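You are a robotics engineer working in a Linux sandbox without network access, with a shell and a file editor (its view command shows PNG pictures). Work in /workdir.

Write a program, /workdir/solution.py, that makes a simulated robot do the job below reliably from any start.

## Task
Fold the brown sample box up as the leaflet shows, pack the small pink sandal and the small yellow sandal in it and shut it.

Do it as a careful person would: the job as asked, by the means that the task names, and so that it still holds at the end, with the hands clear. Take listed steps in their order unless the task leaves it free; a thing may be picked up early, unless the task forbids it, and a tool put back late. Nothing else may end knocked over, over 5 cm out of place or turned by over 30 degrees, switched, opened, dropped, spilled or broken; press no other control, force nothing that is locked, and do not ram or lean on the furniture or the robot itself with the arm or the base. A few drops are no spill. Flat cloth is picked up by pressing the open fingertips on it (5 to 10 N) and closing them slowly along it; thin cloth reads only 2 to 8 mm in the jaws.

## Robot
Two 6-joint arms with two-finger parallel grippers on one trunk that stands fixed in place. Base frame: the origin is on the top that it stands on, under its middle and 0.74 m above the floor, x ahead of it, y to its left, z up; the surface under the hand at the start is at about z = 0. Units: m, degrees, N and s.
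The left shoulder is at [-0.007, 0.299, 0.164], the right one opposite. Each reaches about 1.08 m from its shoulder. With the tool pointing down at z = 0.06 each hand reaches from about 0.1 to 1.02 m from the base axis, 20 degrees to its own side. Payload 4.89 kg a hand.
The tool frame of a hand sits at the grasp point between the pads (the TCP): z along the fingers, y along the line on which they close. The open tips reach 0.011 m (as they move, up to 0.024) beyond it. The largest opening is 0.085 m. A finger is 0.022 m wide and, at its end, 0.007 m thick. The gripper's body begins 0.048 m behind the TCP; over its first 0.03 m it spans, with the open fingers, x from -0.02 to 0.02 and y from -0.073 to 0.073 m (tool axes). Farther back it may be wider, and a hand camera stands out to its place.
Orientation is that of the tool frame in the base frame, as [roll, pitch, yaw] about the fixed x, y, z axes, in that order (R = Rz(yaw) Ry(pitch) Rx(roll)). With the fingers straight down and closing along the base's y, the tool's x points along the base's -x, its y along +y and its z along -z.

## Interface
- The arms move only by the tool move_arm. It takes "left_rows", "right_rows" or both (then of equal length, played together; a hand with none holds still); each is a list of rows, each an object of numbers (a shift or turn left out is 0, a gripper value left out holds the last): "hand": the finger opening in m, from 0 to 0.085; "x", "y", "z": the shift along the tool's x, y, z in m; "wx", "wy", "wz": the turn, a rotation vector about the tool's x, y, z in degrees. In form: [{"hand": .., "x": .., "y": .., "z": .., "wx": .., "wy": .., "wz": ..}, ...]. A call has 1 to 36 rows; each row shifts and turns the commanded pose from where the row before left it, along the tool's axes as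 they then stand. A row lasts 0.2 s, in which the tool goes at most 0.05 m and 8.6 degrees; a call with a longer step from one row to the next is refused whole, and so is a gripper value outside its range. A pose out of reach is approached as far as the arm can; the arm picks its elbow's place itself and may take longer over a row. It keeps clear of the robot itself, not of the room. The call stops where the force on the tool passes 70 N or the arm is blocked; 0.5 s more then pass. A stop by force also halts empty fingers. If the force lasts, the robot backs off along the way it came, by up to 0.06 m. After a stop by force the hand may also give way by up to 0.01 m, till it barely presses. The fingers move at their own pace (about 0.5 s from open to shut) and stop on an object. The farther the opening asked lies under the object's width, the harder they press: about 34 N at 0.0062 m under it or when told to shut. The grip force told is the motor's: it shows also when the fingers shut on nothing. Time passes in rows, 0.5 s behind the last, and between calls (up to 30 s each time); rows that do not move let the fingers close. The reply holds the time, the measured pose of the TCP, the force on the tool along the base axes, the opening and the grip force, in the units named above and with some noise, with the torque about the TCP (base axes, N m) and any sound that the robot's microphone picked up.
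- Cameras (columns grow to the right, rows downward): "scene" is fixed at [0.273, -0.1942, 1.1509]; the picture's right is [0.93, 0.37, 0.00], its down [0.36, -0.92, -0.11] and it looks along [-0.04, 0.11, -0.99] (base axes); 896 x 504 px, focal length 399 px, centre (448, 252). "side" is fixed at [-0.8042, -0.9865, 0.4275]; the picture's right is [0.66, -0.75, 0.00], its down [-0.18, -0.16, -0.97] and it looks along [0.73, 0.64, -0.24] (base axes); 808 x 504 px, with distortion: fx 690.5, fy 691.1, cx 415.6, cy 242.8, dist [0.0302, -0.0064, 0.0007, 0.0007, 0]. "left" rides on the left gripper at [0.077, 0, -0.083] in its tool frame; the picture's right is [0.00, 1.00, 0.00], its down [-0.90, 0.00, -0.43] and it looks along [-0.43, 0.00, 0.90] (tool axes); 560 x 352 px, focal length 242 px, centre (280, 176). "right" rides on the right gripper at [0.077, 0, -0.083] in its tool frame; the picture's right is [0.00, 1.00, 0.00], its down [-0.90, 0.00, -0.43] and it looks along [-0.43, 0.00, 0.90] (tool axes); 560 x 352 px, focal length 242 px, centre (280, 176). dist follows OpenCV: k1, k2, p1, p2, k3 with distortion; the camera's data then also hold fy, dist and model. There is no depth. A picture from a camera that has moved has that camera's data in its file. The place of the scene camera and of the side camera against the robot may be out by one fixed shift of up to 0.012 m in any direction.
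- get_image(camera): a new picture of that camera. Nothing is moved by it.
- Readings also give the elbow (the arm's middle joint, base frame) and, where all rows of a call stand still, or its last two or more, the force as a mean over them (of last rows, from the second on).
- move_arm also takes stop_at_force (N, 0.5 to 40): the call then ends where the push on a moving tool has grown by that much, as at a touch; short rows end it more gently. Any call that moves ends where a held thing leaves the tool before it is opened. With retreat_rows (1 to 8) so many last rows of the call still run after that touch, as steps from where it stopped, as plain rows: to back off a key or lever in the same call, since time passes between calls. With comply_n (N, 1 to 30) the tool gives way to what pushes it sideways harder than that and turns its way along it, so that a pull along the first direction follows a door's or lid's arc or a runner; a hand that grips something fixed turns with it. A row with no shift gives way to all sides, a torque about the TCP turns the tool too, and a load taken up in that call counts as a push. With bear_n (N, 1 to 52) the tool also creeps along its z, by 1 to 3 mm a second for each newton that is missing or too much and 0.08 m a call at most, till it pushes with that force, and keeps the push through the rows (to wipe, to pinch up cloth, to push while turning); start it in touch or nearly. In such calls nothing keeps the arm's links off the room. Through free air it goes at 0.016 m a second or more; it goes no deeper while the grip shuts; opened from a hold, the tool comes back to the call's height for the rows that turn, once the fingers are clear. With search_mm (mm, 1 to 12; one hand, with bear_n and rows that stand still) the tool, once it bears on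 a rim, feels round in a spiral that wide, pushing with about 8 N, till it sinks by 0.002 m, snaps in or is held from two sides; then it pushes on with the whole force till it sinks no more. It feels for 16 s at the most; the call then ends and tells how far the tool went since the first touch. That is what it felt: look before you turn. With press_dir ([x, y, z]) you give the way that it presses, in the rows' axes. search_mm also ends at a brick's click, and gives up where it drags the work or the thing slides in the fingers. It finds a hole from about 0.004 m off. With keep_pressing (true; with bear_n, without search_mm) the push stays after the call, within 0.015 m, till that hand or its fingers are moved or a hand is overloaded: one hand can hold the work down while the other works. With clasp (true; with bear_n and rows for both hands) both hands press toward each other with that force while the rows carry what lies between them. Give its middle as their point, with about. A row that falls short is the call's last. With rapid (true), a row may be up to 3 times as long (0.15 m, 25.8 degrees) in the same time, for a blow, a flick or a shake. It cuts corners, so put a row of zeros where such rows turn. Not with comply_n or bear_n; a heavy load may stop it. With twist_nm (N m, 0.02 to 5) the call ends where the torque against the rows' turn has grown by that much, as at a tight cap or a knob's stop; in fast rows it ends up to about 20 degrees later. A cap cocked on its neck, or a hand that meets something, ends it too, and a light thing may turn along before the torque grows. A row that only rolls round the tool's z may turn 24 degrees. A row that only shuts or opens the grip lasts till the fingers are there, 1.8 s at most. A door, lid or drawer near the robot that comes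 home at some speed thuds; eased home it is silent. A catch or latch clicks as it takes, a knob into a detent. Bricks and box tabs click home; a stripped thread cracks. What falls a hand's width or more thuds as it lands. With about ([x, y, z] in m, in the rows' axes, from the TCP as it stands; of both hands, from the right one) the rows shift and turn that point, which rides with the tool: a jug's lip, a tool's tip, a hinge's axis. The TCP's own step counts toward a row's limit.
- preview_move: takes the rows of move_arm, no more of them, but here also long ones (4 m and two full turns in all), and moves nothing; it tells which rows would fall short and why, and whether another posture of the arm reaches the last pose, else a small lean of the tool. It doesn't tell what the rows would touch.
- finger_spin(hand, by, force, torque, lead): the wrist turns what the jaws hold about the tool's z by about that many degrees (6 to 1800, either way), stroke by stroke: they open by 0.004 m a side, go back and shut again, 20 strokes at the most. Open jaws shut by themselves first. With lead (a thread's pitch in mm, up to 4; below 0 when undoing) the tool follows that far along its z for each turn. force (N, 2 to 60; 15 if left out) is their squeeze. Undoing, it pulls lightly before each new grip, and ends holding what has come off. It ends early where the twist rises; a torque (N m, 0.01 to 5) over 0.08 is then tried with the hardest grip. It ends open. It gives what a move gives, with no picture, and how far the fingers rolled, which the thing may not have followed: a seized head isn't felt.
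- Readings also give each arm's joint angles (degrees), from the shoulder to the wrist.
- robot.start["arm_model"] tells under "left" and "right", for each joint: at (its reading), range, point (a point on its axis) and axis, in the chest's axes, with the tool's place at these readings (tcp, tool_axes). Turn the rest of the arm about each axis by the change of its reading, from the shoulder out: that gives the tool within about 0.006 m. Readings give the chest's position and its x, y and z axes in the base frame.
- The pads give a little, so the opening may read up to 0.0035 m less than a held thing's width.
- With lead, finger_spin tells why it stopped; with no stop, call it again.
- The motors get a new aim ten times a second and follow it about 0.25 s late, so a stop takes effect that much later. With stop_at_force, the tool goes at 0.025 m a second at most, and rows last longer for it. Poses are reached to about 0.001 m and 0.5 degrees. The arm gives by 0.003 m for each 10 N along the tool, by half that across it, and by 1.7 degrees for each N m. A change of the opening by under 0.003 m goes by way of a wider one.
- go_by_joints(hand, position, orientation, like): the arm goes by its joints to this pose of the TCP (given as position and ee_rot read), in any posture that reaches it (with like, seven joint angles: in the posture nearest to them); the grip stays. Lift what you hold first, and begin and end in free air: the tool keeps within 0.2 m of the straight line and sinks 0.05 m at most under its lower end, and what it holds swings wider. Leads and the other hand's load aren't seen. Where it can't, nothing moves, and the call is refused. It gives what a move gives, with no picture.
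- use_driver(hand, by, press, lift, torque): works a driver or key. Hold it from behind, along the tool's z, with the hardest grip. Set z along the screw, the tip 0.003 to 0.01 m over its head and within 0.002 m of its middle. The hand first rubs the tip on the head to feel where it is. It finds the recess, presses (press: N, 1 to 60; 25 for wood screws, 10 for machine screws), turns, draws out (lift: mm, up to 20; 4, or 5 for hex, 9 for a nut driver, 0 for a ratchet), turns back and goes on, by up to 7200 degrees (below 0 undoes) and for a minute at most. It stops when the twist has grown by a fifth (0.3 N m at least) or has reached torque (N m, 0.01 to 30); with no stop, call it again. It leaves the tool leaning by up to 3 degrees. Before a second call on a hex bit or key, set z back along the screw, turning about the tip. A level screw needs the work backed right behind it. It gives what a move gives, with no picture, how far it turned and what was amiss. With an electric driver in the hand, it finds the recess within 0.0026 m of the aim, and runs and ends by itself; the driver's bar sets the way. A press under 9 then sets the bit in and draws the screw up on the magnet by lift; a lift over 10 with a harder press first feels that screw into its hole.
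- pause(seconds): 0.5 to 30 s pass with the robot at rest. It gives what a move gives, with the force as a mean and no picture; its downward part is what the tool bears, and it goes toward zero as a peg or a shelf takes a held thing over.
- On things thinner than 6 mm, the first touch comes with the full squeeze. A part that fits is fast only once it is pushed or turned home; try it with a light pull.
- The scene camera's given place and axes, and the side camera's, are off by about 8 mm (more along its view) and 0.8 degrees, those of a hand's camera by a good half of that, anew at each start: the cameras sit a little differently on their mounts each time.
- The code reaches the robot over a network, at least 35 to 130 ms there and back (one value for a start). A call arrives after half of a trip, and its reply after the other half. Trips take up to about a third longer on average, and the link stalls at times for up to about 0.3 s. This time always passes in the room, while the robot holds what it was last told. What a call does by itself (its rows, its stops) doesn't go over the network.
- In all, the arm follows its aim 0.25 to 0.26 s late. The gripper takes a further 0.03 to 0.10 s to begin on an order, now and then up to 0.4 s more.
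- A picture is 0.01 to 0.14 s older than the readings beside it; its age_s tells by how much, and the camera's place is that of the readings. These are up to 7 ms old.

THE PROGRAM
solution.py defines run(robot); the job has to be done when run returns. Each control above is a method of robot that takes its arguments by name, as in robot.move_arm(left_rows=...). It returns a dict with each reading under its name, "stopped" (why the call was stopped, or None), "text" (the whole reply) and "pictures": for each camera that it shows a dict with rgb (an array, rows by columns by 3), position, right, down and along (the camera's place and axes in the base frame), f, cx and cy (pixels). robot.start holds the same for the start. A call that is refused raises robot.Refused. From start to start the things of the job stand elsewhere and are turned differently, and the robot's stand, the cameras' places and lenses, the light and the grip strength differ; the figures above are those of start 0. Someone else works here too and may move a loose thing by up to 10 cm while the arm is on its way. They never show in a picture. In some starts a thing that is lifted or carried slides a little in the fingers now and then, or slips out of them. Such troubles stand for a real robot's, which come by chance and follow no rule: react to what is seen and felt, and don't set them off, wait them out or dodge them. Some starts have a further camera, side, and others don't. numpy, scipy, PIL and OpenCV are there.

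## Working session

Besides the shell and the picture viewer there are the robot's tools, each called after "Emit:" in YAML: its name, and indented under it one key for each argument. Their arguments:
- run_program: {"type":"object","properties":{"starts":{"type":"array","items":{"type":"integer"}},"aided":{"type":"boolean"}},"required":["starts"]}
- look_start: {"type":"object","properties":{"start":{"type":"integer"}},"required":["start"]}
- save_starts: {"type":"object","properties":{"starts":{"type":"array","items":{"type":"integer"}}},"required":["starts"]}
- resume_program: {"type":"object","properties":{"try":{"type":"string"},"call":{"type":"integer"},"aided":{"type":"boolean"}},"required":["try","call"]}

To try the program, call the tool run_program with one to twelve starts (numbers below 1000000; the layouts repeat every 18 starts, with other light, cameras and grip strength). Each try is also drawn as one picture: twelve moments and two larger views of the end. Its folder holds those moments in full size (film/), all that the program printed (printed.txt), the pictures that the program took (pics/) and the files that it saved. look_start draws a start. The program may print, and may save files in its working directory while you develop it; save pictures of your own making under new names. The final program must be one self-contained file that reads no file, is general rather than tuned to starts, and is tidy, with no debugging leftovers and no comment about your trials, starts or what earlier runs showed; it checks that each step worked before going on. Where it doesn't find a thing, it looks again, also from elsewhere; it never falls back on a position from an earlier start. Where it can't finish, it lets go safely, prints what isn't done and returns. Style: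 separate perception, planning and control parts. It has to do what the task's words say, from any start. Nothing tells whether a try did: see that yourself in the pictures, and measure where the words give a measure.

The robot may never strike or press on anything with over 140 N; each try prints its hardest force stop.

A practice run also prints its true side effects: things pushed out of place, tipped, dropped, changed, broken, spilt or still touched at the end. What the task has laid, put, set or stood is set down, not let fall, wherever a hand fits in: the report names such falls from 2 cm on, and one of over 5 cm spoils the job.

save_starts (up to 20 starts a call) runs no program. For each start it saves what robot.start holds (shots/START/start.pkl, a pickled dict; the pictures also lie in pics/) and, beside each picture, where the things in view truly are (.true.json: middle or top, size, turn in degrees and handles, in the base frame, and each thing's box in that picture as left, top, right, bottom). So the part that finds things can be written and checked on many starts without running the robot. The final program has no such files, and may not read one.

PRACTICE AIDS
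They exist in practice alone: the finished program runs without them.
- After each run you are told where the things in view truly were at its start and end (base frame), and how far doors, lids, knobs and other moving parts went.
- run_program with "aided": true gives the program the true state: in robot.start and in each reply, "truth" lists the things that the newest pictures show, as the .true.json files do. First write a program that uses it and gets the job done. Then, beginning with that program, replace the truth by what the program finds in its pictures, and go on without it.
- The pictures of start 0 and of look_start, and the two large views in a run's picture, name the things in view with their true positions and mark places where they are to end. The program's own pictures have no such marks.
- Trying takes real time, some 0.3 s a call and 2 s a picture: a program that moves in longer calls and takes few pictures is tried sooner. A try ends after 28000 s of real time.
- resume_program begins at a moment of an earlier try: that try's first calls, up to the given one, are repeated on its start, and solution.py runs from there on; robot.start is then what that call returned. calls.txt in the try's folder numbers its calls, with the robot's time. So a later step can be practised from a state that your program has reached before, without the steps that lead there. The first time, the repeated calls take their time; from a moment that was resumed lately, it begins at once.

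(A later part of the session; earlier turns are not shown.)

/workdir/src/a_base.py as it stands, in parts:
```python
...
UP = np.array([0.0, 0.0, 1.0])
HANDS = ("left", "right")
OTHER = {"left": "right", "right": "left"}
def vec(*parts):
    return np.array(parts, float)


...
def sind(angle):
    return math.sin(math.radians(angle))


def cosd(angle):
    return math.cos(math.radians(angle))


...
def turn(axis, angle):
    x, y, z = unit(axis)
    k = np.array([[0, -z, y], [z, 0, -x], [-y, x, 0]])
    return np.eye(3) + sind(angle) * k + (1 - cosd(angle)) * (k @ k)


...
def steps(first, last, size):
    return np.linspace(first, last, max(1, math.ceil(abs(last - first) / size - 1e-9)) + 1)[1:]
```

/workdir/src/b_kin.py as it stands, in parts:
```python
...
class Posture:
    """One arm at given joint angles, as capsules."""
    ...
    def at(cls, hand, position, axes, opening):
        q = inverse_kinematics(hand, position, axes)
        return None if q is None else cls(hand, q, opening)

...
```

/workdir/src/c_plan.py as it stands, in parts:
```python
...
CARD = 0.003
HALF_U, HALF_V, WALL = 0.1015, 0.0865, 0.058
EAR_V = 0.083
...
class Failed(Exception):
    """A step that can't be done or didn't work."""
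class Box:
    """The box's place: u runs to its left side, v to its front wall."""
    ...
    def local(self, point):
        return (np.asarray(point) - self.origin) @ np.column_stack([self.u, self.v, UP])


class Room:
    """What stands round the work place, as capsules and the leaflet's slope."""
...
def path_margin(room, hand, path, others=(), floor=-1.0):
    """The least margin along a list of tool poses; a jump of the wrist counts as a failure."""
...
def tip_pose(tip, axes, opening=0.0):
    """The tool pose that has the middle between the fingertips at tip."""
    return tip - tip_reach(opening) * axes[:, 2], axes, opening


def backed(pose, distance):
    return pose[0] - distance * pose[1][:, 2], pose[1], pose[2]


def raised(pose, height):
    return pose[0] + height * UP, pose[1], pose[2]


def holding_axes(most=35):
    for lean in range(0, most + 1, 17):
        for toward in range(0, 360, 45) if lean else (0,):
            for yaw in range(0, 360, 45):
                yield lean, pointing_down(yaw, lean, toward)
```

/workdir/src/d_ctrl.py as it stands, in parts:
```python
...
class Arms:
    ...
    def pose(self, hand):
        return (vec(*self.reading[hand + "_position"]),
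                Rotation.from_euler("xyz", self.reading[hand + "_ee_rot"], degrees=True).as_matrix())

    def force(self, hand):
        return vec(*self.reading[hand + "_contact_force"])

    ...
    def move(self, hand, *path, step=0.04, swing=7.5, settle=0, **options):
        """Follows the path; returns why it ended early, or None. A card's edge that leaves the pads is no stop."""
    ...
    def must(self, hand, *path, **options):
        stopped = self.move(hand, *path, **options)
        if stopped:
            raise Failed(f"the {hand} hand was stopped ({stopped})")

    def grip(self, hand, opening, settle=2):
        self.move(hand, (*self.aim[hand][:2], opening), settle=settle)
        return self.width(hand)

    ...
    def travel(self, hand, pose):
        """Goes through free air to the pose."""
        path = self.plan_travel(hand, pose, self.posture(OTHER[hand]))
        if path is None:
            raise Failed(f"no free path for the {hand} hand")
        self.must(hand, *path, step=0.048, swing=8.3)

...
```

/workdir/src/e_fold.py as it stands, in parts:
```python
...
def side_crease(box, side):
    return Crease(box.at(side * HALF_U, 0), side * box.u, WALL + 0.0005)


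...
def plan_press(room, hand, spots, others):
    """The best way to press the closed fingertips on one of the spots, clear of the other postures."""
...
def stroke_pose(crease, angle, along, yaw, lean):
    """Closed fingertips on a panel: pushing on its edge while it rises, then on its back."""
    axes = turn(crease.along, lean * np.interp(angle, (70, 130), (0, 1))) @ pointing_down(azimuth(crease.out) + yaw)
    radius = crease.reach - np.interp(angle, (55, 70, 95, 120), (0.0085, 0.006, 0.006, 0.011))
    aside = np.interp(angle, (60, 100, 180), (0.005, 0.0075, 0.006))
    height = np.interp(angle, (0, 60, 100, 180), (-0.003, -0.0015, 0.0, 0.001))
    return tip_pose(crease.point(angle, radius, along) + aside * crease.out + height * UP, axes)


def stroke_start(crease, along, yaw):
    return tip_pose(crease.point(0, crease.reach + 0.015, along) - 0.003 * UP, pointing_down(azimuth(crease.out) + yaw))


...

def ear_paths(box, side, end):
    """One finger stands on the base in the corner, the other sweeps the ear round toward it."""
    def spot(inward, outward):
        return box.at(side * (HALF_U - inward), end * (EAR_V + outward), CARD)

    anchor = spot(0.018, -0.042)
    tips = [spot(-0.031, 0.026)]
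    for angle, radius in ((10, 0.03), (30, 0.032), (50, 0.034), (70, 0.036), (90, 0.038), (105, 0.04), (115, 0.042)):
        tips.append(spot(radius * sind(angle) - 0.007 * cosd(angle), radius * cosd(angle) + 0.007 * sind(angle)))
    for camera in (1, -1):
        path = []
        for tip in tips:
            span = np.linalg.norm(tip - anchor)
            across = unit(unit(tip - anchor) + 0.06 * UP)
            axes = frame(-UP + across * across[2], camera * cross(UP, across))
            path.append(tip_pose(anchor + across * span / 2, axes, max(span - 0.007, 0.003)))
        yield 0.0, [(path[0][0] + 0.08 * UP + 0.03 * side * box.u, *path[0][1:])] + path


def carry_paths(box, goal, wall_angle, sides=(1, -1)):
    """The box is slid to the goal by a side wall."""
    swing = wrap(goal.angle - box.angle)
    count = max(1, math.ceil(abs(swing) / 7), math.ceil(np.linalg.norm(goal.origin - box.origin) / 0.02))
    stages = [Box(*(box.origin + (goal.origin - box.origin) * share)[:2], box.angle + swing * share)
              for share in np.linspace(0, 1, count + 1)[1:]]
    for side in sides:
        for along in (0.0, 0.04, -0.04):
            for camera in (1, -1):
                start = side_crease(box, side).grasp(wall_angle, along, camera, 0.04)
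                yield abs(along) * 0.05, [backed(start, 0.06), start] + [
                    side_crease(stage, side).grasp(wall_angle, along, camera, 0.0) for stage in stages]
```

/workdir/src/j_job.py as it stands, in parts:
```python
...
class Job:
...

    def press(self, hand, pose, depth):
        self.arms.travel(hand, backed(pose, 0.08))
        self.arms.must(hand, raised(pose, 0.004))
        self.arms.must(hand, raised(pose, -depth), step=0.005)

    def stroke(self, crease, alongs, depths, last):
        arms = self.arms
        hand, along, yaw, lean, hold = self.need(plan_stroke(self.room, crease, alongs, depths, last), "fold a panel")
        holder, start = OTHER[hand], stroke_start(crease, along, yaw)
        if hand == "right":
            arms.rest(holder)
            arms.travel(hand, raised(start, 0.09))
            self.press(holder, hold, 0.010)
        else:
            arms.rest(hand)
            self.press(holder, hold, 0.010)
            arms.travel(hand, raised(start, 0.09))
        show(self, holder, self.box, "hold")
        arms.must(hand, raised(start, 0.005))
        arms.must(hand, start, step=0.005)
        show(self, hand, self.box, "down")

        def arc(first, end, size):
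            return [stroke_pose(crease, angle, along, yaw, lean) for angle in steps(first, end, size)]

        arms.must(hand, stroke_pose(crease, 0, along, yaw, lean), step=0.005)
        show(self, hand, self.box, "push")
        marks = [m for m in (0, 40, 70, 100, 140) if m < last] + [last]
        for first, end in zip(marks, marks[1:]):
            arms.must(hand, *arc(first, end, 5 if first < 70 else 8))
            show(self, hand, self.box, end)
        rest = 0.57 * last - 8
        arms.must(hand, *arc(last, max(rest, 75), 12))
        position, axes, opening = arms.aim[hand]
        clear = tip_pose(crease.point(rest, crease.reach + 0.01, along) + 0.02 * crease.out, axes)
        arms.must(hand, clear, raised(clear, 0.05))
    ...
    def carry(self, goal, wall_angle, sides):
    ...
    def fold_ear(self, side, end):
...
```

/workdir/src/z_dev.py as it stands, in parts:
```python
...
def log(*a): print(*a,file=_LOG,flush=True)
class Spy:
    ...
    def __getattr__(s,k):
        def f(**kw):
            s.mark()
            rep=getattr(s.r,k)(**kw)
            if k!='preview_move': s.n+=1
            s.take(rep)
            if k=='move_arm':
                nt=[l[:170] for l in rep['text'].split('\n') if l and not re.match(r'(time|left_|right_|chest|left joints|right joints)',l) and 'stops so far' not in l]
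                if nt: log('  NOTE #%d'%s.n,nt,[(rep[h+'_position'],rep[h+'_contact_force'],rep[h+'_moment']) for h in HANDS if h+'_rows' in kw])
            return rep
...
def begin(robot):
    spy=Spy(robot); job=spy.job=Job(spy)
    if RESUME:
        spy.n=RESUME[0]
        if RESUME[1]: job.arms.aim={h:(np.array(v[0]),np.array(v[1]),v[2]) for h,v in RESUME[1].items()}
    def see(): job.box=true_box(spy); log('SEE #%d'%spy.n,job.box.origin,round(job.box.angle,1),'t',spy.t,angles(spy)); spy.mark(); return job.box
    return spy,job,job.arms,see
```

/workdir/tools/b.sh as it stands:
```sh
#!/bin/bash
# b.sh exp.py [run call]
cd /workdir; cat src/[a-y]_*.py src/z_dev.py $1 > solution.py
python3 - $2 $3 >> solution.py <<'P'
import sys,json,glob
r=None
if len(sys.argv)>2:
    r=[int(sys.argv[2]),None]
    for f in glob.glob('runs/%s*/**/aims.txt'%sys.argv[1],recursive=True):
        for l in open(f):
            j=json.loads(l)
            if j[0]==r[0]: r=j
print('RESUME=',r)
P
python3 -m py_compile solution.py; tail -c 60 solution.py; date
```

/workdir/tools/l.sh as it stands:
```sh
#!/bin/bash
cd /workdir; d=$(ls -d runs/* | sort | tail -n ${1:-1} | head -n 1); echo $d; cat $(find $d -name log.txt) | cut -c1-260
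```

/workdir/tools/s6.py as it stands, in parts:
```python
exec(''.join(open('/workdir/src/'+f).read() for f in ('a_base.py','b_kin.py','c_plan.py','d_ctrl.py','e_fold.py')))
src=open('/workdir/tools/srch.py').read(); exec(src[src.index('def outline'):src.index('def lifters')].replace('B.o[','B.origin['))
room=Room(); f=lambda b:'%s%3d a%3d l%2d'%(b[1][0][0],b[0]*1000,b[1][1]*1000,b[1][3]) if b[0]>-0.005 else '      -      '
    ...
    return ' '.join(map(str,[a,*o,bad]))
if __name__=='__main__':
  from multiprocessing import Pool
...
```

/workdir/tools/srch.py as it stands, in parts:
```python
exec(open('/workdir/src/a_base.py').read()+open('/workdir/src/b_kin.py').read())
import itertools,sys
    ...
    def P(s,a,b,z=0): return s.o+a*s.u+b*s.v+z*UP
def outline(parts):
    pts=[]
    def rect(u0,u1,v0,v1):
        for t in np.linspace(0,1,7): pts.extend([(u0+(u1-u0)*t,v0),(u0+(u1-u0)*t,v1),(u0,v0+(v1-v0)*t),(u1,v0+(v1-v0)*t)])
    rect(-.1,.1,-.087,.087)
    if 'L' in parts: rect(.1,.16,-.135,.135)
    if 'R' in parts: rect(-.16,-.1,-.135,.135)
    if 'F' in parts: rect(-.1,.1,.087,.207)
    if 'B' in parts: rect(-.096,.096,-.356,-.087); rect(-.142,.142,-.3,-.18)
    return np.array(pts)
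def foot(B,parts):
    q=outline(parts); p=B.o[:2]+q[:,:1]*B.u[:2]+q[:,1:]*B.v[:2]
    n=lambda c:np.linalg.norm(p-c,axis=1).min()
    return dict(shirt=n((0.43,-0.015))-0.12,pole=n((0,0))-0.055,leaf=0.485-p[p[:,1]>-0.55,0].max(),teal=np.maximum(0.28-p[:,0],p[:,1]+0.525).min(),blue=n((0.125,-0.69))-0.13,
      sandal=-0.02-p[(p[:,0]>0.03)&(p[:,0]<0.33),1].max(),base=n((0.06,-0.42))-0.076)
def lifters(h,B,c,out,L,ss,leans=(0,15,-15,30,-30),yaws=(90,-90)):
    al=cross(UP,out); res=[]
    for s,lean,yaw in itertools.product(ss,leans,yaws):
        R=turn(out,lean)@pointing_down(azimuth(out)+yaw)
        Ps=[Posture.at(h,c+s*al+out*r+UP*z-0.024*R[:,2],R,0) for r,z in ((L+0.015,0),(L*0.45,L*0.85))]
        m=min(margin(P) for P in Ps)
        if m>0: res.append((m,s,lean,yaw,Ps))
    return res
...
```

```bash
cd /workdir; cat > exp/x4.py <<'P'
def run(robot):
    spy,job,a,see=begin(robot); box=see()
    h='right'
    p=a.aim[h]; a.must(h,raised(p,0.008))
    for x,y in ((0.039,-0.103),(0.042,-0.103),(0.044,-0.103),(0.03,-0.103),(0.015,-0.103),(0.0,-0.103),(-0.02,-0.103),(0.0,-0.13),(0.02,-0.13),(0.04,-0.13),(0.049,-0.13),(0.055,-0.16)):
        q=(vec(x,y,0.030),p[1],0.0); a.must(h,q)
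        r=a.move(h,raised(q,-0.008),step=0.004,settle=2); log(x,y,a.pose(h)[0],a.force(h),a.reading['right_moment'],r); a.move(h,q)
    for y in (-0.16,-0.13):
      q=(vec(0.03,y,0.030),p[1],0.0); a.must(h,q); a.must(h,raised(q,-0.007))
      for i in range(8):
        r=a.move(h,(a.aim[h][0]+vec(0.003,0,0),p[1],0.0)); log('slide',a.pose(h)[0],a.force(h),r)
        if r: break
      a.must(h,raised(a.aim[h],0.01))
P
tools/b.sh exp/x4.py 021 31
```

```text
e-33, -6.821540506021745e-33, -0.9999999999999999]], 0.0]}]
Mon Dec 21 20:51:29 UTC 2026
```

Emit:
resume_program:
  try: "021_start4"
  call: 31
  aided: true

```text
start 4: the program crashed; ended at 123 s after 50 calls; force stops 5, the hardest at 70 N; side effects: sample box is still touched; picture: runs/023_start4/film.png
truly, at the start (base frame, m): brown sample box middle [0.184, -0.26, 0.002], turned 173.0 degrees; small pink sandal middle [0.038, 0.195, 0.015], turned 5.0 degrees; brown sample box inside top [0.184, -0.262, 0.003], turned 173.0 degrees; small yellow sandal middle [0.106, 0.099, 0.015], turned -174.0 degrees; grey t-shirt middle [0.43, -0.019, 0.047]; folded teal t-shirt middle [0.467, -0.724, 0.029], turned -89.0 degrees; folded teal t-shirt middle [0.484, -0.719, 0.009], turned -91.0 degrees; brown sample box left front ear middle [0.327, -0.165, 0.002], turned to -0.0 degrees (shut 90.0, open 0.0); box leaflet middle [0.626, -0.286, 0.133], turned -88.0 degrees; jewel stud middle [0.438, 0.234, 0.022], turned 0.0 degrees; brown sample box left lid wing middle [0.274, -0.503, 0.002], turned to 0.0 degrees (shut 90.0, open 0.0); brown sample box inner wall middle [0.206, -0.082, 0.002], turned to -0.0 degrees (shut 90.0, open 0.0); brown sample box wall top middle [0.202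, -0.113, 0.002], turned to -0.0 degrees (shut 90.0, open 0.0); brown sample box left side middle [0.314, -0.276, 0.002], turned to 0.0 degrees (shut 90.0, open 0.0); bent shank middle [0.257, 0.212, 0.035], turned 0.0 degrees; brown sample box left back ear middle [0.3, -0.388, 0.002], turned to 0.0 degrees (shut 90.0, open 0.0)
truly, at the end (base frame, m): brown sample box middle [0.225, -0.136, 0.002], turned -168.0 degrees; small pink sandal middle [0.038, 0.195, 0.015], turned 5.0 degrees; brown sample box inside top [0.226, -0.137, 0.003], turned -168.0 degrees; small yellow sandal middle [0.106, 0.099, 0.015], turned -174.0 degrees; brown sample box left front ear middle [0.31, -0.002, 0.029], turned to -5.8 degrees (shut 90.0, open 0.0); brown sample box right side middle [0.097, -0.163, 0.002], turned to 0.1 degrees (shut 90.0, open 0.0); brown sample box front wall middle [0.201, -0.022, 0.002], turned to 0.0 degrees (shut 90.0, open 0.0); brown sample box left side middle [0.331, -0.113, 0.03], turned to 76.9 degrees (shut 90.0, open 0.0); brown sample box right front ear middle [0.074, -0.052, 0.002], turned to 0.8 degrees (shut 90.0, open 0.0); brown sample box wall top middle [0.195, 0.009, 0.002], turned to -0.0 degrees (shut 90.0, open 0.0); brown sample box inner wall middle [0.188, 0.041, 0.002], turned to -0.0 degrees (shut 90.0, open 0.0); grey t-shirt middle [0.43, -0.019, 0.047]; brown sample box right back ear middle [0.121, -0.273, 0.002], turned to 0.1 degrees (shut 90.0, open 0.0); brown sample box left back ear middle [0.357, -0.223, 0.029], turned to -5.9 degrees (shut 90.0, open 0.0); brown sample box back wall middle [0.249, -0.249, 0.002], turned to 0.0 degrees (shut 90.0, open 0.0); bent shank middle [0.257, 0.212, 0.035], turned 0.0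 degrees
truly, parts that move: brown sample box left front ear turns from 90 (shut) to 0 (open) degrees: -0 at the start, -5.8 to -0 on the way, -5.8 at the end; brown sample box left lid wing turns from 90 (shut) to 0 (open) degrees: 0 at the start, 0 to 0 on the way, 0 at the end; brown sample box inner wall turns from 90 (shut) to 0 (open) degrees: -0 at the start, -0 to -0 on the way, -0 at the end; brown sample box wall top turns from 90 (shut) to 0 (open) degrees: -0 at the start, -0 to -0 on the way, -0 at the end; brown sample box left side turns from 90 (shut) to 0 (open) degrees: 0 at the start, 0 to 77 on the way, 76.9 at the end; brown sample box left back ear turns from 90 (shut) to 0 (open) degrees: 0 at the start, -5.9 to 0 on the way, -5.9 at the end; brown sample box right front ear turns from 90 (shut) to 0 (open) degrees: 0.8 at the start, 0.8 to 0.8 on the way, 0.8 at the end; brown sample box front wall turns from 90 (shut) to 0 (open) degrees: 0 at the start, 0 to 0 on the way, 0 at the end
Traceback (most recent call last):
  File "solution.py", line 721, in run
    q=(vec(0.03,y,0.030),p[1],0.0); a.must(h,q); a.must(h,raised(q,-0.007))
                                                 ~~~~~~^^^^^^^^^^^^^^^^^^^^
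  File "solution.py", line 409, in must
    raise Failed(f"the {hand} hand was stopped ({stopped})")
<run_path>.Failed: the right hand was stopped (stopped in row 1 (right hand): the force on the tool passed its limit at 70 N (the readings are from after the stop); the commanded pose is now the measured one)
```

```bash
cd /workdir; tools/l.sh | cut -c1-220
```

```text
runs/023_start4
SEE #31 [ 0.225 -0.135  0.   ] 11.8 t 0 lbe=-6 lfe=-6 ls=77 rfe=1
  NOTE #34 ['stopped in row 3 (right hand): the force on the tool passed its limit at 70 N (the readings are from after the stop); the commanded pose is now the measured one'] [([0.0397, -0.1025, 0.0239], [-0.2, 0.7, 0.5
0.039 -0.103 [ 0.0397 -0.1025  0.0239] [-0.2  0.7  0.5] [0.02, -0.04, 0.0] stopped in row 3 (right hand): the force on the tool passed its limit at 70 N (the readings are from after the stop); the commanded pose is now t
0.042 -0.103 [ 0.0416 -0.1029  0.0239] [0.6 0.1 5.3] [-0.08, 0.02, 0.04] None
0.044 -0.103 [ 0.0442 -0.1035  0.024 ] [-1.5 -2.2  8.1] [-0.06, 0.03, 0.03] None
0.03 -0.103 [ 0.0301 -0.1035  0.0238] [-0.5 -2.2  6.5] [-0.07, 0.01, -0.02] None
0.015 -0.103 [ 0.0151 -0.103   0.0239] [-1.  -2.2  6.2] [-0.03, 0.02, -0.01] None
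0.0 -0.103 [-0.0006 -0.1032  0.0238] [ 0.4 -1.1  5.9] [0.01, 0.0, 0.0] None
-0.02 -0.103 [-0.0203 -0.1028  0.0239] [-0.3 -1.6  4.9] [-0.03, -0.05, -0.02] None
0.0 -0.13 [ 0.0003 -0.13    0.0241] [ 0.6 -1.2  6.2] [-0.04, -0.02, -0.01] None
0.02 -0.13 [ 0.02   -0.1302  0.024 ] [-0.3 -1.9  7.4] [0.0, 0.0, 0.0] None
  NOTE #61 ['stopped in row 4 (right hand): the force on the tool passed its limit at 70 N (the readings are from after the stop); the commanded pose is now the measured one'] [([0.0396, -0.1302, 0.0241], [-0.8, 0.1, 1.8
0.04 -0.13 [ 0.0396 -0.1302  0.0241] [-0.8  0.1  1.8] [0.0, 0.03, 0.03] stopped in row 4 (right hand): the force on the tool passed its limit at 70 N (the readings are from after the stop); the commanded pose is now the 
  NOTE #64 ['stopped in row 4 (right hand): the force on the tool passed its limit at 70 N (the readings are from after the stop); the commanded pose is now the measured one'] [([0.0483, -0.1299, 0.024], [0.5, 0.4, -0.1]
0.049 -0.13 [ 0.0483 -0.1299  0.024 ] [ 0.5  0.4 -0.1] [-0.03, 0.0, 0.0] stopped in row 4 (right hand): the force on the tool passed its limit at 70 N (the readings are from after the stop); the commanded pose is now the
  NOTE #67 ['stopped in row 4 (right hand): the force on the tool passed its limit at 70 N (the readings are from after the stop); the commanded pose is now the measured one'] [([0.0554, -0.1592, 0.0239], [-0.1, 0.0, 0.8
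0.055 -0.16 [ 0.0554 -0.1592  0.0239] [-0.1  0.   0.8] [-0.04, -0.01, -0.01] stopped in row 4 (right hand): the force on the tool passed its limit at 70 N (the readings are from after the stop); the commanded pose is now
slide [ 0.0329 -0.1607  0.0238] [-1.2 -0.5  3.4] None
slide [ 0.0362 -0.1596  0.0238] [-0.9 -2.8  6.5] None
slide [ 0.0385 -0.1602  0.0239] [-1.8 -1.2  4. ] None
slide [ 0.0418 -0.1599  0.0238] [-0.3  0.9  2.9] None
slide [ 0.0445 -0.1604  0.0239] [-1.7 -0.9  4.9] None
slide [ 0.0477 -0.16    0.0239] [-0.6 -1.9  5.3] None
slide [ 0.0511 -0.1605  0.0239] [-1.5 -2.   4.4] None
slide [ 0.0533 -0.1598  0.024 ] [-0.2 -2.1  9. ] None
  NOTE #81 ['stopped in row 1 (right hand): the force on the tool passed its limit at 70 N (the readings are from after the stop); the commanded pose is now the measured one'] [([0.0295, -0.1305, 0.024], [0.1, 0.3, -0.4]
```

```bash
cd /workdir; cat > exp/x4.py <<'P'
def run(robot):
    spy,job,a,see=begin(robot); box=see()
    h='right'
    p=a.aim[h]; a.must(h,raised(p,0.008))
    for name,R,w in (('flat',p[1],0.0),('tiltv3',turn(box.v,3)@p[1],0.0),('tiltu3',turn(box.u,3)@p[1],0.0),('open4',p[1],0.004)):
      for x,y in ((0.039,-0.103),(0.04,-0.13),(0.049,-0.13),(0.055,-0.16),(0.03,-0.13),(0.035,-0.11)):
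        q=(vec(x,y,0.030),R,w)
        r=a.move(h,q,raised(q,-0.004),raised(q,-0.008),step=0.02,settle=3); log(name,x,y,a.pose(h)[0],a.force(h),r and r[:20]); a.move(h,q)
    log(a.reading['text'])
P
sed -i "s/if nt: log('  NOTE/if nt and not QUIET: log('  NOTE/; s/^_AIM=/QUIET=False\n_AIM=/" src/z_dev.py; echo QUIET=True >> exp/x4.py
tools/b.sh exp/x4.py 021 31
```

```text
e-33, -6.821540506021745e-33, -0.9999999999999999]], 0.0]}]
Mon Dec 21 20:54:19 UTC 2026
```

Emit:
resume_program:
  try: "021_start4"
  call: 31
  aided: true

```text
start 4: the program ran to its end; ended at 140 s after 49 calls; force stops 5, the hardest at 70 N; side effects: sample box is still touched; picture: runs/024_start4/film.png
truly, at the start (base frame, m): brown sample box middle [0.184, -0.26, 0.002], turned 173.0 degrees; small pink sandal middle [0.038, 0.195, 0.015], turned 5.0 degrees; brown sample box inside top [0.184, -0.262, 0.003], turned 173.0 degrees; small yellow sandal middle [0.106, 0.099, 0.015], turned -174.0 degrees; grey t-shirt middle [0.43, -0.019, 0.047]; folded teal t-shirt middle [0.467, -0.724, 0.029], turned -89.0 degrees; folded teal t-shirt middle [0.484, -0.719, 0.009], turned -91.0 degrees; brown sample box left front ear middle [0.327, -0.165, 0.002], turned to -0.0 degrees (shut 90.0, open 0.0); box leaflet middle [0.626, -0.286, 0.133], turned -88.0 degrees; jewel stud middle [0.438, 0.234, 0.022], turned 0.0 degrees; brown sample box left lid wing middle [0.274, -0.503, 0.002], turned to 0.0 degrees (shut 90.0, open 0.0); brown sample box inner wall middle [0.206, -0.082, 0.002], turned to -0.0 degrees (shut 90.0, open 0.0); brown sample box wall top middle [0.202, -0.113, 0.002], turned to -0.0 degrees (shut 90.0, open 0.0); brown sample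 box left side middle [0.314, -0.276, 0.002], turned to 0.0 degrees (shut 90.0, open 0.0); bent shank middle [0.257, 0.212, 0.035], turned 0.0 degrees; brown sample box left back ear middle [0.3, -0.388, 0.002], turned to 0.0 degrees (shut 90.0, open 0.0)
truly, at the end (base frame, m): brown sample box middle [0.225, -0.136, 0.002], turned -168.0 degrees; small pink sandal middle [0.038, 0.195, 0.015], turned 5.0 degrees; brown sample box inside top [0.226, -0.137, 0.003], turned -168.0 degrees; small yellow sandal middle [0.106, 0.099, 0.015], turned -174.0 degrees; brown sample box left front ear middle [0.311, -0.003, 0.029], turned to -5.8 degrees (shut 90.0, open 0.0); brown sample box right front ear middle [0.074, -0.052, 0.002], turned to 0.8 degrees (shut 90.0, open 0.0); brown sample box front wall middle [0.201, -0.022, 0.002], turned to 0.0 degrees (shut 90.0, open 0.0); brown sample box right side middle [0.098, -0.163, 0.002], turned to 0.1 degrees (shut 90.0, open 0.0); brown sample box left side middle [0.331, -0.113, 0.03], turned to 76.9 degrees (shut 90.0, open 0.0); brown sample box wall top middle [0.195, 0.009, 0.002], turned to -0.0 degrees (shut 90.0, open 0.0); brown sample box inner wall middle [0.188, 0.04, 0.002], turned to -0.0 degrees (shut 90.0, open 0.0); grey t-shirt middle [0.43, -0.019, 0.047]; brown sample box right back ear middle [0.121, -0.273, 0.002], turned to 0.1 degrees (shut 90.0, open 0.0); brown sample box left back ear middle [0.357, -0.223, 0.029], turned to -5.9 degrees (shut 90.0, open 0.0); brown sample box back wall middle [0.249, -0.249, 0.002], turned to -0.0 degrees (shut 90.0, open 0.0); bent shank middle [0.257, 0.212, 0.035], turned 0.0 degrees
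truly, parts that move: brown sample box left front ear turns from 90 (shut) to 0 (open) degrees: -0 at the start, -5.8 to -0 on the way, -5.8 at the end; brown sample box left lid wing turns from 90 (shut) to 0 (open) degrees: 0 at the start, 0 to 0 on the way, 0 at the end; brown sample box inner wall turns from 90 (shut) to 0 (open) degrees: -0 at the start, -0 to -0 on the way, -0 at the end; brown sample box wall top turns from 90 (shut) to 0 (open) degrees: -0 at the start, -0 to -0 on the way, -0 at the end; brown sample box left side turns from 90 (shut) to 0 (open) degrees: 0 at the start, 0 to 77 on the way, 76.9 at the end; brown sample box left back ear turns from 90 (shut) to 0 (open) degrees: 0 at the start, -5.9 to 0 on the way, -5.9 at the end; brown sample box right front ear turns from 90 (shut) to 0 (open) degrees: 0.8 at the start, 0.8 to 0.8 on the way, 0.8 at the end; brown sample box front wall turns from 90 (shut) to 0 (open) degrees: 0 at the start, 0 to 0 on the way, 0 at the end
```

```bash
cd /workdir; tools/l.sh | cut -c1-220
```

```text
runs/024_start4
SEE #31 [ 0.225 -0.135  0.   ] 11.8 t 0 lbe=-6 lfe=-6 ls=77 rfe=1
flat 0.039 -0.103 [ 0.0396 -0.1035  0.0238] [-0.4 -3.4  9.5] None
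flat 0.04 -0.13 [ 0.0402 -0.1306  0.024 ] [-1.5 -2.7  8.2] None
flat 0.049 -0.13 [ 0.0497 -0.1298  0.0238] [-3.2  0.5  8.8] None
flat 0.055 -0.16 [ 0.0552 -0.1604  0.0237] [-1.8 -1.7  8.6] None
flat 0.03 -0.13 [ 0.0306 -0.1301  0.024 ] [-0.2  0.3  8.8] None
flat 0.035 -0.11 [ 0.0358 -0.1096  0.0238] [-0.7 -1.3  7.4] None
tiltv3 0.039 -0.103 [ 0.0395 -0.103   0.024 ] [-0.1 -2.4  9.9] None
tiltv3 0.04 -0.13 [ 0.0405 -0.1301  0.0241] [-2.  -2.9  9.4] None
tiltv3 0.049 -0.13 [ 0.0488 -0.1304  0.024 ] [-1.  -3.1  7.7] None
tiltv3 0.055 -0.16 [ 0.0549 -0.1598  0.024 ] [-2.1 -2.   9.2] None
tiltv3 0.03 -0.13 [ 0.0305 -0.1297  0.0241] [-2.6 -3.1  8.9] None
tiltv3 0.035 -0.11 [ 0.036  -0.1098  0.0241] [-1.3 -2.4  9.8] None
tiltu3 0.039 -0.103 [ 0.039  -0.1029  0.0244] [-1.5 -2.3 10. ] None
tiltu3 0.04 -0.13 [ 0.0406 -0.1298  0.0243] [-1.   1.2  2.7] stopped in row 5 (ri
tiltu3 0.049 -0.13 [ 0.0487 -0.1296  0.0245] [-0.9 -0.1 -0.4] stopped in row 5 (ri
tiltu3 0.055 -0.16 [ 0.0542 -0.1563  0.0299] [-0.5  0.4  0.1] fell short
tiltu3 0.03 -0.13 [ 0.0293 -0.1266  0.0243] [0.1 0.  0.2] stopped in row 7 (ri
tiltu3 0.035 -0.11 [ 0.0354 -0.1104  0.0244] [-0.7 -2.6  7.8] None
open4 0.039 -0.103 [ 0.0392 -0.1024  0.0242] [ 1.  -3.8  6.6] None
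open4 0.04 -0.13 [ 0.0404 -0.1305  0.0242] [-0.2 -0.5  6.9] None
open4 0.049 -0.13 [ 0.0496 -0.1299  0.0242] [-0.9 -1.9  9.4] None
open4 0.055 -0.16 [ 0.0548 -0.1601  0.0242] [ 0.7 -3.5  6.9] None
open4 0.03 -0.13 [ 0.0299 -0.1302  0.0242] [-0.6  0.7  1.1] stopped in row 6 (ri
open4 0.035 -0.11 [ 0.0348 -0.1091  0.0244] [-0.7 -0.4 -0.5] stopped in row 7 (ri
time: 139.5
left_position: [0.2734, -0.0426, 0.0278]
left_ee_rot: [154.0, 23.7, 84.4]
left_contact_force: [0.6, 0.8, -0.7]
left_moment: [-0.02, 0.01, 0.0]
left_gripper_width: 0.0
left_gripper_force: 26.6
left_joint angles: [51.9, 24.8, 0.0, 140.7, 200.0, 93.8, -39.4]
left_elbow: [0.1636, 0.274, 0.5527]
right_position: [0.0345, -0.1106, 0.0298]
right_ee_rot: [-179.7, -0.1, -78.2]
right_contact_force: [-0.2, -0.6, -0.6]
right_moment: [0.02, 0.0, -0.02]
right_gripper_width: 0.004
right_gripper_force: 0.1
right_joint angles: [69.4, -7.4, 0.0, 150.6, 143.3, 90.2, -32.5]
right_elbow: [0.0351, -0.4698, 0.5846]
right joints allow a turn about the tool's z of: [200.0, -140.0]
chest position: [-0.0001, 0.0001, 0.1639]
chest axes: [[1.0, 0.0, 0.0], [0.0, 1.0, 0.0], [0.0, 0.0, 1.0]]
stops so far: 5, the hardest at 70 N
```

```bash
cd /workdir; python3 - <<'P'
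s=open('src/e_fold.py').read()
s=s.replace("(-0.003, -0.0015, 0.0, 0.001)","(-0.001, -0.0015, 0.0, 0.001)").replace("crease.reach + 0.015, along) - 0.003 * UP","crease.reach + 0.015, along) - 0.001 * UP")
open('src/e_fold.py','w').write(s)
s=open('src/d_ctrl.py').read()
s=s.replace('''    def grip(self''','''    def settle(self, hand, pose):
        """Goes to a pose in free air and takes the place it reads there as its aim."""
        self.must(hand, pose, settle=2)
        self.aim[hand] = (*self.pose(hand), pose[2])

    def grip(self''')
open('src/d_ctrl.py','w').write(s)
s=open('src/j_job.py').read()
s=s.replace("arms.must(hand, raised(start, 0.005))","arms.settle(hand, raised(start, 0.005))")
s=s.replace("self.press(holder, hold, 0.010)","self.press(holder, hold, 28)")
s=s.replace('''    def press(self, hand, pose, depth):
        self.arms.travel(hand, backed(pose, 0.08))
        self.arms.must(hand, raised(pose, 0.004))
        self.arms.must(hand, raised(pose, -depth), step=0.005)
''','''    def press(self, hand, pose, force):
        arms = self.arms
        arms.travel(hand, backed(pose, 0.08))
        arms.must(hand, raised(pose, 0.004))
        depth = force / 4500
        for _ in range(4):
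            arms.must(hand, raised(pose, -depth), step=0.005)
            if arms.force(hand)[2] > force - 4:
                return
            depth += (force - arms.force(hand)[2]) / 2800
        raise Failed("the card isn't felt under the fingertips")
''')
s=s.replace("marks = [m for m in (0, 40, 70, 100, 140) if m < last]","marks = [m for m in (0, 40, 100) if m < last]")
open('src/j_job.py','w').write(s)
P
cat > exp/x3.py <<'P'
def run(robot):
    spy,job,a,see=begin(robot); box=see()
    for h in HANDS: a.must(h,raised(a.aim[h],0.08))
    job.stroke(side_crease(box,-1),(-.07,0,.07),(.13,.175),144); box=see()
    for s,e in ((-1,-1),(1,-1),(-1,1)): job.fold_ear(s,e); box=see()
    job.carry(Box(0.18,-0.19,-5),90,(1,-1)); box=see()
    job.fold_ear(1,1); box=see()
P
tools/b.sh exp/x3.py 021 31
```

```text
e-33, -6.821540506021745e-33, -0.9999999999999999]], 0.0]}]
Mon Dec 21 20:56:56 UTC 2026
```

Emit:
resume_program:
  try: "021_start4"
  call: 31
  aided: true

```text
start 4: the program crashed; ended at 148 s after 32 calls; force stops 0; side effects: sample box right side is still touched; sample box right front ear is still touched; picture: runs/025_start4/film.png
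truly, at the start (base frame, m): brown sample box middle [0.184, -0.26, 0.002], turned 173.0 degrees; small pink sandal middle [0.038, 0.195, 0.015], turned 5.0 degrees; brown sample box inside top [0.184, -0.262, 0.003], turned 173.0 degrees; small yellow sandal middle [0.106, 0.099, 0.015], turned -174.0 degrees; grey t-shirt middle [0.43, -0.019, 0.047]; folded teal t-shirt middle [0.467, -0.724, 0.029], turned -89.0 degrees; folded teal t-shirt middle [0.484, -0.719, 0.009], turned -91.0 degrees; brown sample box left front ear middle [0.327, -0.165, 0.002], turned to -0.0 degrees (shut 90.0, open 0.0); box leaflet middle [0.626, -0.286, 0.133], turned -88.0 degrees; jewel stud middle [0.438, 0.234, 0.022], turned 0.0 degrees; brown sample box left lid wing middle [0.274, -0.503, 0.002], turned to 0.0 degrees (shut 90.0, open 0.0); brown sample box inner wall middle [0.206, -0.082, 0.002], turned to -0.0 degrees (shut 90.0, open 0.0); brown sample box wall top middle [0.202, -0.113, 0.002], turned to -0.0 degrees (shut 90.0, open 0.0); brown sample box left side middle [0.314, -0.276, 0.002], turned to 0.0 degrees (shut 90.0, open 0.0); bent shank middle [0.257, 0.212, 0.035], turned 0.0 degrees; brown sample box left back ear middle [0.3, -0.388, 0.002], turned to 0.0 degrees (shut 90.0, open 0.0)
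truly, at the end (base frame, m): brown sample box middle [0.165, -0.088, 0.002], turned 179.0 degrees; small pink sandal middle [0.036, 0.2, 0.015], turned 7.0 degrees; brown sample box inside top [0.165, -0.09, 0.003], turned 179.0 degrees; small yellow sandal middle [0.11, 0.149, 0.015], turned 175.0 degrees; brown sample box left back ear middle [0.29, -0.204, 0.013], turned to 0.1 degrees (shut 90.0, open 0.0); brown sample box left side middle [0.293, -0.091, 0.013], turned to 23.5 degrees (shut 90.0, open 0.0); brown sample box left lid wing middle [0.279, -0.321, 0.002], turned to 1.1 degrees (shut 90.0, open 0.0); brown sample box back wall middle [0.162, -0.204, 0.002], turned to 0.0 degrees (shut 90.0, open 0.0); grey t-shirt middle [0.43, -0.02, 0.047]; brown sample box left front ear middle [0.296, 0.021, 0.012], turned to -1.7 degrees (shut 90.0, open 0.0); brown sample box lid middle [0.159, -0.315, 0.002], turned to -0.0 degrees (shut 90.0, open 0.0); brown sample box right back ear middle [0.074, -0.188, 0.036], turned to 50.6 degrees (shut 90.0, open 0.0); brown sample box front wall middle [0.168, 0.027, 0.002], turned to 0.0 degrees (shut 90.0, open 0.0); brown sample box right side middle [0.055, -0.086, 0.029], turned to 72.7 degrees (shut 90.0, open 0.0); brown sample box wall top middle [0.168, 0.06, 0.002], turned to 0.0 degrees (shut 90.0, open 0.0); brown sample box inner wall middle [0.169, 0.092, 0.002], turned to 0.0 degrees (shut 90.0, open 0.0)
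truly, parts that move: brown sample box left front ear turns from 90 (shut) to 0 (open) degrees: -0 at the start, -5.8 to -0 on the way, -1.7 at the end; brown sample box left lid wing turns from 90 (shut) to 0 (open) degrees: 0 at the start, 0 to 1.2 on the way, 1.1 at the end; brown sample box inner wall turns from 90 (shut) to 0 (open) degrees: -0 at the start, -0 to 0.1 on the way, 0 at the end; brown sample box wall top turns from 90 (shut) to 0 (open) degrees: -0 at the start, -0 to 0.1 on the way, 0 at the end; brown sample box left side turns from 90 (shut) to 0 (open) degrees: 0 at the start, 0 to 77 on the way, 23.5 at the end; brown sample box left back ear turns from 90 (shut) to 0 (open) degrees: 0 at the start, -5.9 to 4.5 on the way, 0.1 at the end; brown sample box right front ear turns from 90 (shut) to 0 (open) degrees: 0.8 at the start, -1.4 to 0.8 on the way, -1.3 at the end; brown sample box front wall turns from 90 (shut) to 0 (open) degrees: 0 at the start, -0.3 to 0.1 on the way, 0 at the end
Traceback (most recent call last):
  File "solution.py", line 730, in run
    for s,e in ((-1,-1),(1,-1),(-1,1)): job.fold_ear(s,e); box=see()
                                        ~~~~~~~~~~~~^^^^^
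  File "solution.py", line 662, in fold_ear
    hand, path = self.alone(ear_paths(self.box, side, end), "fold an ear")
                 ~~~~~~~~~~^^^^^^^^^^^^^^^^^^^^^^^^^^^^^^^^^^^^^^^^^^^^^^^
  File "solution.py", line 642, in alone
    hand, path = self.need(plan_alone(self.room, paths), what)
                 ~~~~~~~~~^^^^^^^^^^^^^^^^^^^^^^^^^^^^^^^^^^^^
  File "solution.py", line 592, in need
    raise Failed(f"no room to {what}")
<run_path>.Failed: no room to fold an ear
```

```bash
cd /workdir; tools/l.sh | cut -c1-220
```

```text
runs/025_start4
SEE #31 [ 0.225 -0.135  0.   ] 11.8 t 0 lbe=-6 lfe=-6 ls=77 rfe=1
hold #39 l aim [36. 59. 15.] err [ 0.2 -1.2  8.7] F [-2.5  6.5 28. ] w 0.0 box [0. 0. 2.] 0  lbe=-6 lfe=-6 ls=77 rfe=1
down #41 r aim [-175.   70.   25.] err [-0.3  0.  -0.3] F [-0.2  0.1 -0.3] w 0.0 box [0. 0. 2.] 0  lbe=-6 lfe=-6 ls=77 rfe=1
push #42 r aim [-157.   70.   25.] err [-4.2 -0.3 -0.8] F [-15.1  -0.5   2. ] w 0.0 box [ 3. -2.  2.] 0  lbe=-6 lfe=-6 ls=77 rfe=1
40 #43 r aim [-145.   70.   57.] err [-4.4 -0.3 -0. ] F [-15.1  -0.7   5.7] w 0.0 box [ 4. -2.  2.] 0  lbe=-6 lfe=-6 ls=77 rfe=1 rs=35
100 #44 r aim [-105.   70.   76.] err [-1.3  0.4 -0.3] F [-3.7 -0.5  2. ] w 0.0 box [ 4. -2.  2.] 0  lbe=-6 lfe=-6 ls=77 rfe=1 rs=93
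144 #45 r aim [-80.  70.  52.] err [-1.5 -0.1  0.8] F [-2.3 -0.8  4.5] w 0.0 box [ 4. -2.  2.] 0  lbe=-6 lfe=-6 ls=77 rbe=-1 rfe=-1 rs=135
free #48 r aim [-141.   70.  142.] err [-1.4  0.5 -0.2] F [-0.3  0.2  0.1] w 0.0 box [ 4. -3.  2.] 0  lbe=-6 lfe=-6 ls=77 rbe=-1 rfe=-1 rs=68
SEE #48 [ 0.229 -0.137  0.   ] 11.9 t 104.4 lbe=-6 lfe=-6 ls=77 rbe=-1 rfe=-1 rs=68
above #51 l aim [-107.  -74.   24.] err [ 0.5 -0.2  0.1] F [-0.6 -0.5  0.7] w 77.2 box [1. 1. 2.] 0  lbe=-6 ls=77 rbe=2 rfe=-1 rs=68
planted #52 l aim [-107.  -74.   12.] err [ 0.6 -0.2  5.5] F [ 0.1  3.7 15.6] w 79.4 box [2. 1. 2.] 1  lbe=-6 ls=77 rbe=3 rfe=-1 rs=70
sweep #53 l aim [-73. -55.  20.] err [ 0.2 -4.1  5.5] F [-0.6 -5.2 10.9] w 30.3 box [ 3. 16.  2.] 4  lbe=-6 ls=77 rbe=104 rfe=-1 rs=70
  NOTE #55 ['stopped in row 3 (left hand): the held thing left the tool; the commanded pose is now the measured one'] [([0.1649, -0.2269, 0.0386], [-0.2, -0.9, 0.7], [0.05, 0.02, -0.01])]
free #56 l aim [-82. -74. 101.] err [ 0.4  0.7 -2.3] F [ 0.   0.5 -0.8] w 61.7 box [ 1. 24.  2.] 1  lbe=-6 ls=76 rbe=51 rfe=-1 rs=64
SEE #56 [ 0.225 -0.113  0.   ] 12.9 t 130.9 lbe=-6 ls=76 rbe=51 rfe=-1 rs=64
above #58 l aim [107. -74.  24.] err [ 1.1  0.7 -1.1] F [0.8 0.6 3.9] w 78.9 box [-29.  -5.   2.] -2  lbe=4 lfe=-1 ls=20 rbe=51 rs=64
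planted #59 l aim [107. -74.  12.] err [0.7 0.2 0.7] F [0.5 2.8 9.4] w 79.8 box [-28.  -3.   2.] -4 1 lbe=4 lfe=-1 ls=8 rbe=51 rs=64
  NOTE #60 ['stopped in row 7 (left hand): the held thing left the tool; the commanded pose is now the measured one'] [([0.3282, -0.1674, 0.0174], [-0.4, -0.5, 1.6], [0.0, 0.04, -0.02])]
sweep #61 l aim [ 73. -55.  20.] err [ 0.9 -1.8  4.9] F [-0.1 -1.1  8.8] w 36.4 box [-59.  39.   4.] -15 1 lbe=1 llw=1 ls=1 rbe=51 rs=77
free #63 l aim [ 82. -74. 101.] err [-1.4  0.7  0.4] F [ 0.6 -0.6  0.4] w 62.4 box [-53.  38.   2.] -14  lfe=-2 llw=1 ls=24 rbe=51 rs=73
SEE #63 [ 0.165 -0.088  0.   ] -1.4 t 148.3 lfe=-2 llw=1 ls=24 rbe=51 rs=73
```

```bash
cd /workdir; python3 - <<'P'
s=open('src/e_fold.py').read()
a=s.index('def ear_paths'); b=s.index('def carry_paths')
open('old/ear_trick.py','w').write(s[a:b])
s=s[:a]+'''def ear_tips(box, side, end, last=120):
    """Where closed fingertips go to sweep an ear round from outside."""
    def spot(inward, outward):
        return box.at(side * (HALF_U + 0.004 - inward), end * (EAR_V + outward), 0.026)

    return [spot(-0.042, 0.04)] + [spot(0.042 * sind(angle) - 0.011 * cosd(angle), 0.042 * cosd(angle) + 0.011 * sind(angle))
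                                   for angle in steps(-15, last, 15)]


def plan_pair(room, options, spots):
    """The best of the (cost, path, plan) options for one hand while the other presses on one of the spots."""
    ranked = []
    for cost, path, plan in options:
        for hand in HANDS:
            ranked.append((min(0.03, path_margin(room, hand, path, floor=-0.004)) - cost, hand, path, plan))
    best = (-1.0, None)
    for own, hand, path, plan in sorted(ranked, key=lambda option: -option[0])[:16]:
        if own <= max(best[0], -0.01) or best[0] > 0.015:
            break
        score, hold = plan_press(room, OTHER[hand], spots, [Posture.at(hand, *pose) for pose in path])
        if min(own, score) > best[0]:
            best = (min(own, score), (hand, plan, hold))
    return best


def plan_ear(room, box, side, end):
    tips = ear_tips(box, side, end)
    options = []
    for lean, axes in holding_axes():
        path = [tip_pose(tip, axes) for tip in tips]
        path.insert(0, raised(path[0], 0.07))
        options.append((lean * 4e-4, [path[0], path[1], path[5], path[-1], raised(path[-3], 0.07)], path))
    spots = [box.at(u, end * v, CARD) for u, v in ((-side * 0.06, 0.04), (-side * 0.06, -0.05), (side * 0.05, -0.06),
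                                                  (0, -0.12), (-side * 0.07, 0.19))]
    return plan_pair(room, options, spots)


'''+s[b:]
open('src/e_fold.py','w').write(s)
P
cat > tools/s7.py <<'P'
exec(''.join(open('/workdir/src/'+f).read() for f in ('a_base.py','b_kin.py','c_plan.py','d_ctrl.py','e_fold.py')))
src=open('/workdir/tools/srch.py').read(); exec(src[src.index('def outline'):src.index('def lifters')].replace('B.o[','B.origin['))
import time
room=Room()
def job(a):
    B=Box(*a); t=time.time(); bad={k:round(float(v),3) for k,v in foot(B,'FB').items() if v<0}
    f=lambda b:'%s%3d l%2d h%s'%(b[1][0][0],b[0]*1000,math.degrees(math.acos(min(1,-b[1][1][0][1][2,2]))),(B.local(b[1][2][0]+0.024*b[1][2][1][:,2])[:2]*100).round().astype(int).tolist()) if b[0]>-0.005 else '    -    '
    return a,[f(plan_ear(room,B,s,e)) for e in (1,-1) for s in (1,-1)],bad,round(time.time()-t)
if __name__=='__main__':
  from multiprocessing import Pool
  with Pool(2) as p:
    for r in p.map(job,[(0.18,-0.19,-5),(0.225,-0.135,12),(0.2,-0.15,10),(0.19,-0.12,5),(0.19,-0.09,5),(0.2,-0.11,20),(0.2,-0.13,-5),(0.19,-0.1,-10),(0.21,-0.17,20),(0.2,-0.16,30)],1): print(*r)
P
time python3 tools/s7.py
```

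```text
(0.18, -0.19, -5) ['    -    ', 'r  2 l17 h[7, 19]', 'l 22 l17 h[-6, -4]', '    -    '] {'sandal': -0.045, 'base': -0.058} 15
(0.225, -0.135, 12) ['    -    ', 'r  2 l17 h[7, 19]', 'l 28 l 0 h[-6, 5]', '    -    '] {'sandal': -0.108} 13
(0.2, -0.15, 10) ['    -    ', 'r  0 l 0 h[6, -5]', 'l 24 l 0 h[-6, 5]', '    -    '] {'sandal': -0.091, 'base': -0.033} 12
(0.19, -0.12, 5) ['    -    ', '    -    ', 'r 28 l 0 h[-6, 5]', '    -    '] {'sandal': -0.115, 'base': -0.06} 17
(0.19, -0.09, 5) ['    -    ', '    -    ', 'l 17 l 0 h[-6, 5]', '    -    '] {'sandal': -0.145, 'base': -0.052} 12
(0.2, -0.11, 20) ['l 10 l 0 h[-6, -5]', '    -    ', 'l 20 l 0 h[-6, 5]', '    -    '] {'pole': -0.004, 'sandal': -0.139} 13
(0.2, -0.13, -5) ['    -    ', '    -    ', 'l 23 l17 h[-6, -4]', '    -    '] {'shirt': -0.001, 'sandal': -0.105, 'base': -0.056} 15
(0.19, -0.1, -10) ['    -    ', 'l  9 l17 h[6, -5]', 'l 15 l 0 h[-6, -4]', 'r 23 l17 h[0, 12]'] {'sandal': -0.141, 'base': -0.056} 12
(0.21, -0.17, 20) ['l -1 l 0 h[5, -6]', 'r 30 l 0 h[7, 19]', 'l 19 l 0 h[5, 6]', '    -    '] {'pole': -0.009, 'sandal': -0.079} 12
(0.2, -0.16, 30) ['l 28 l 0 h[5, -6]', 'r 29 l 0 h[7, 19]', 'l 28 l 0 h[-6, 5]', '    -    '] {'pole': -0.023, 'sandal': -0.089} 13
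real	1m11.730s
user	2m13.351s
sys	0m0.724s
```

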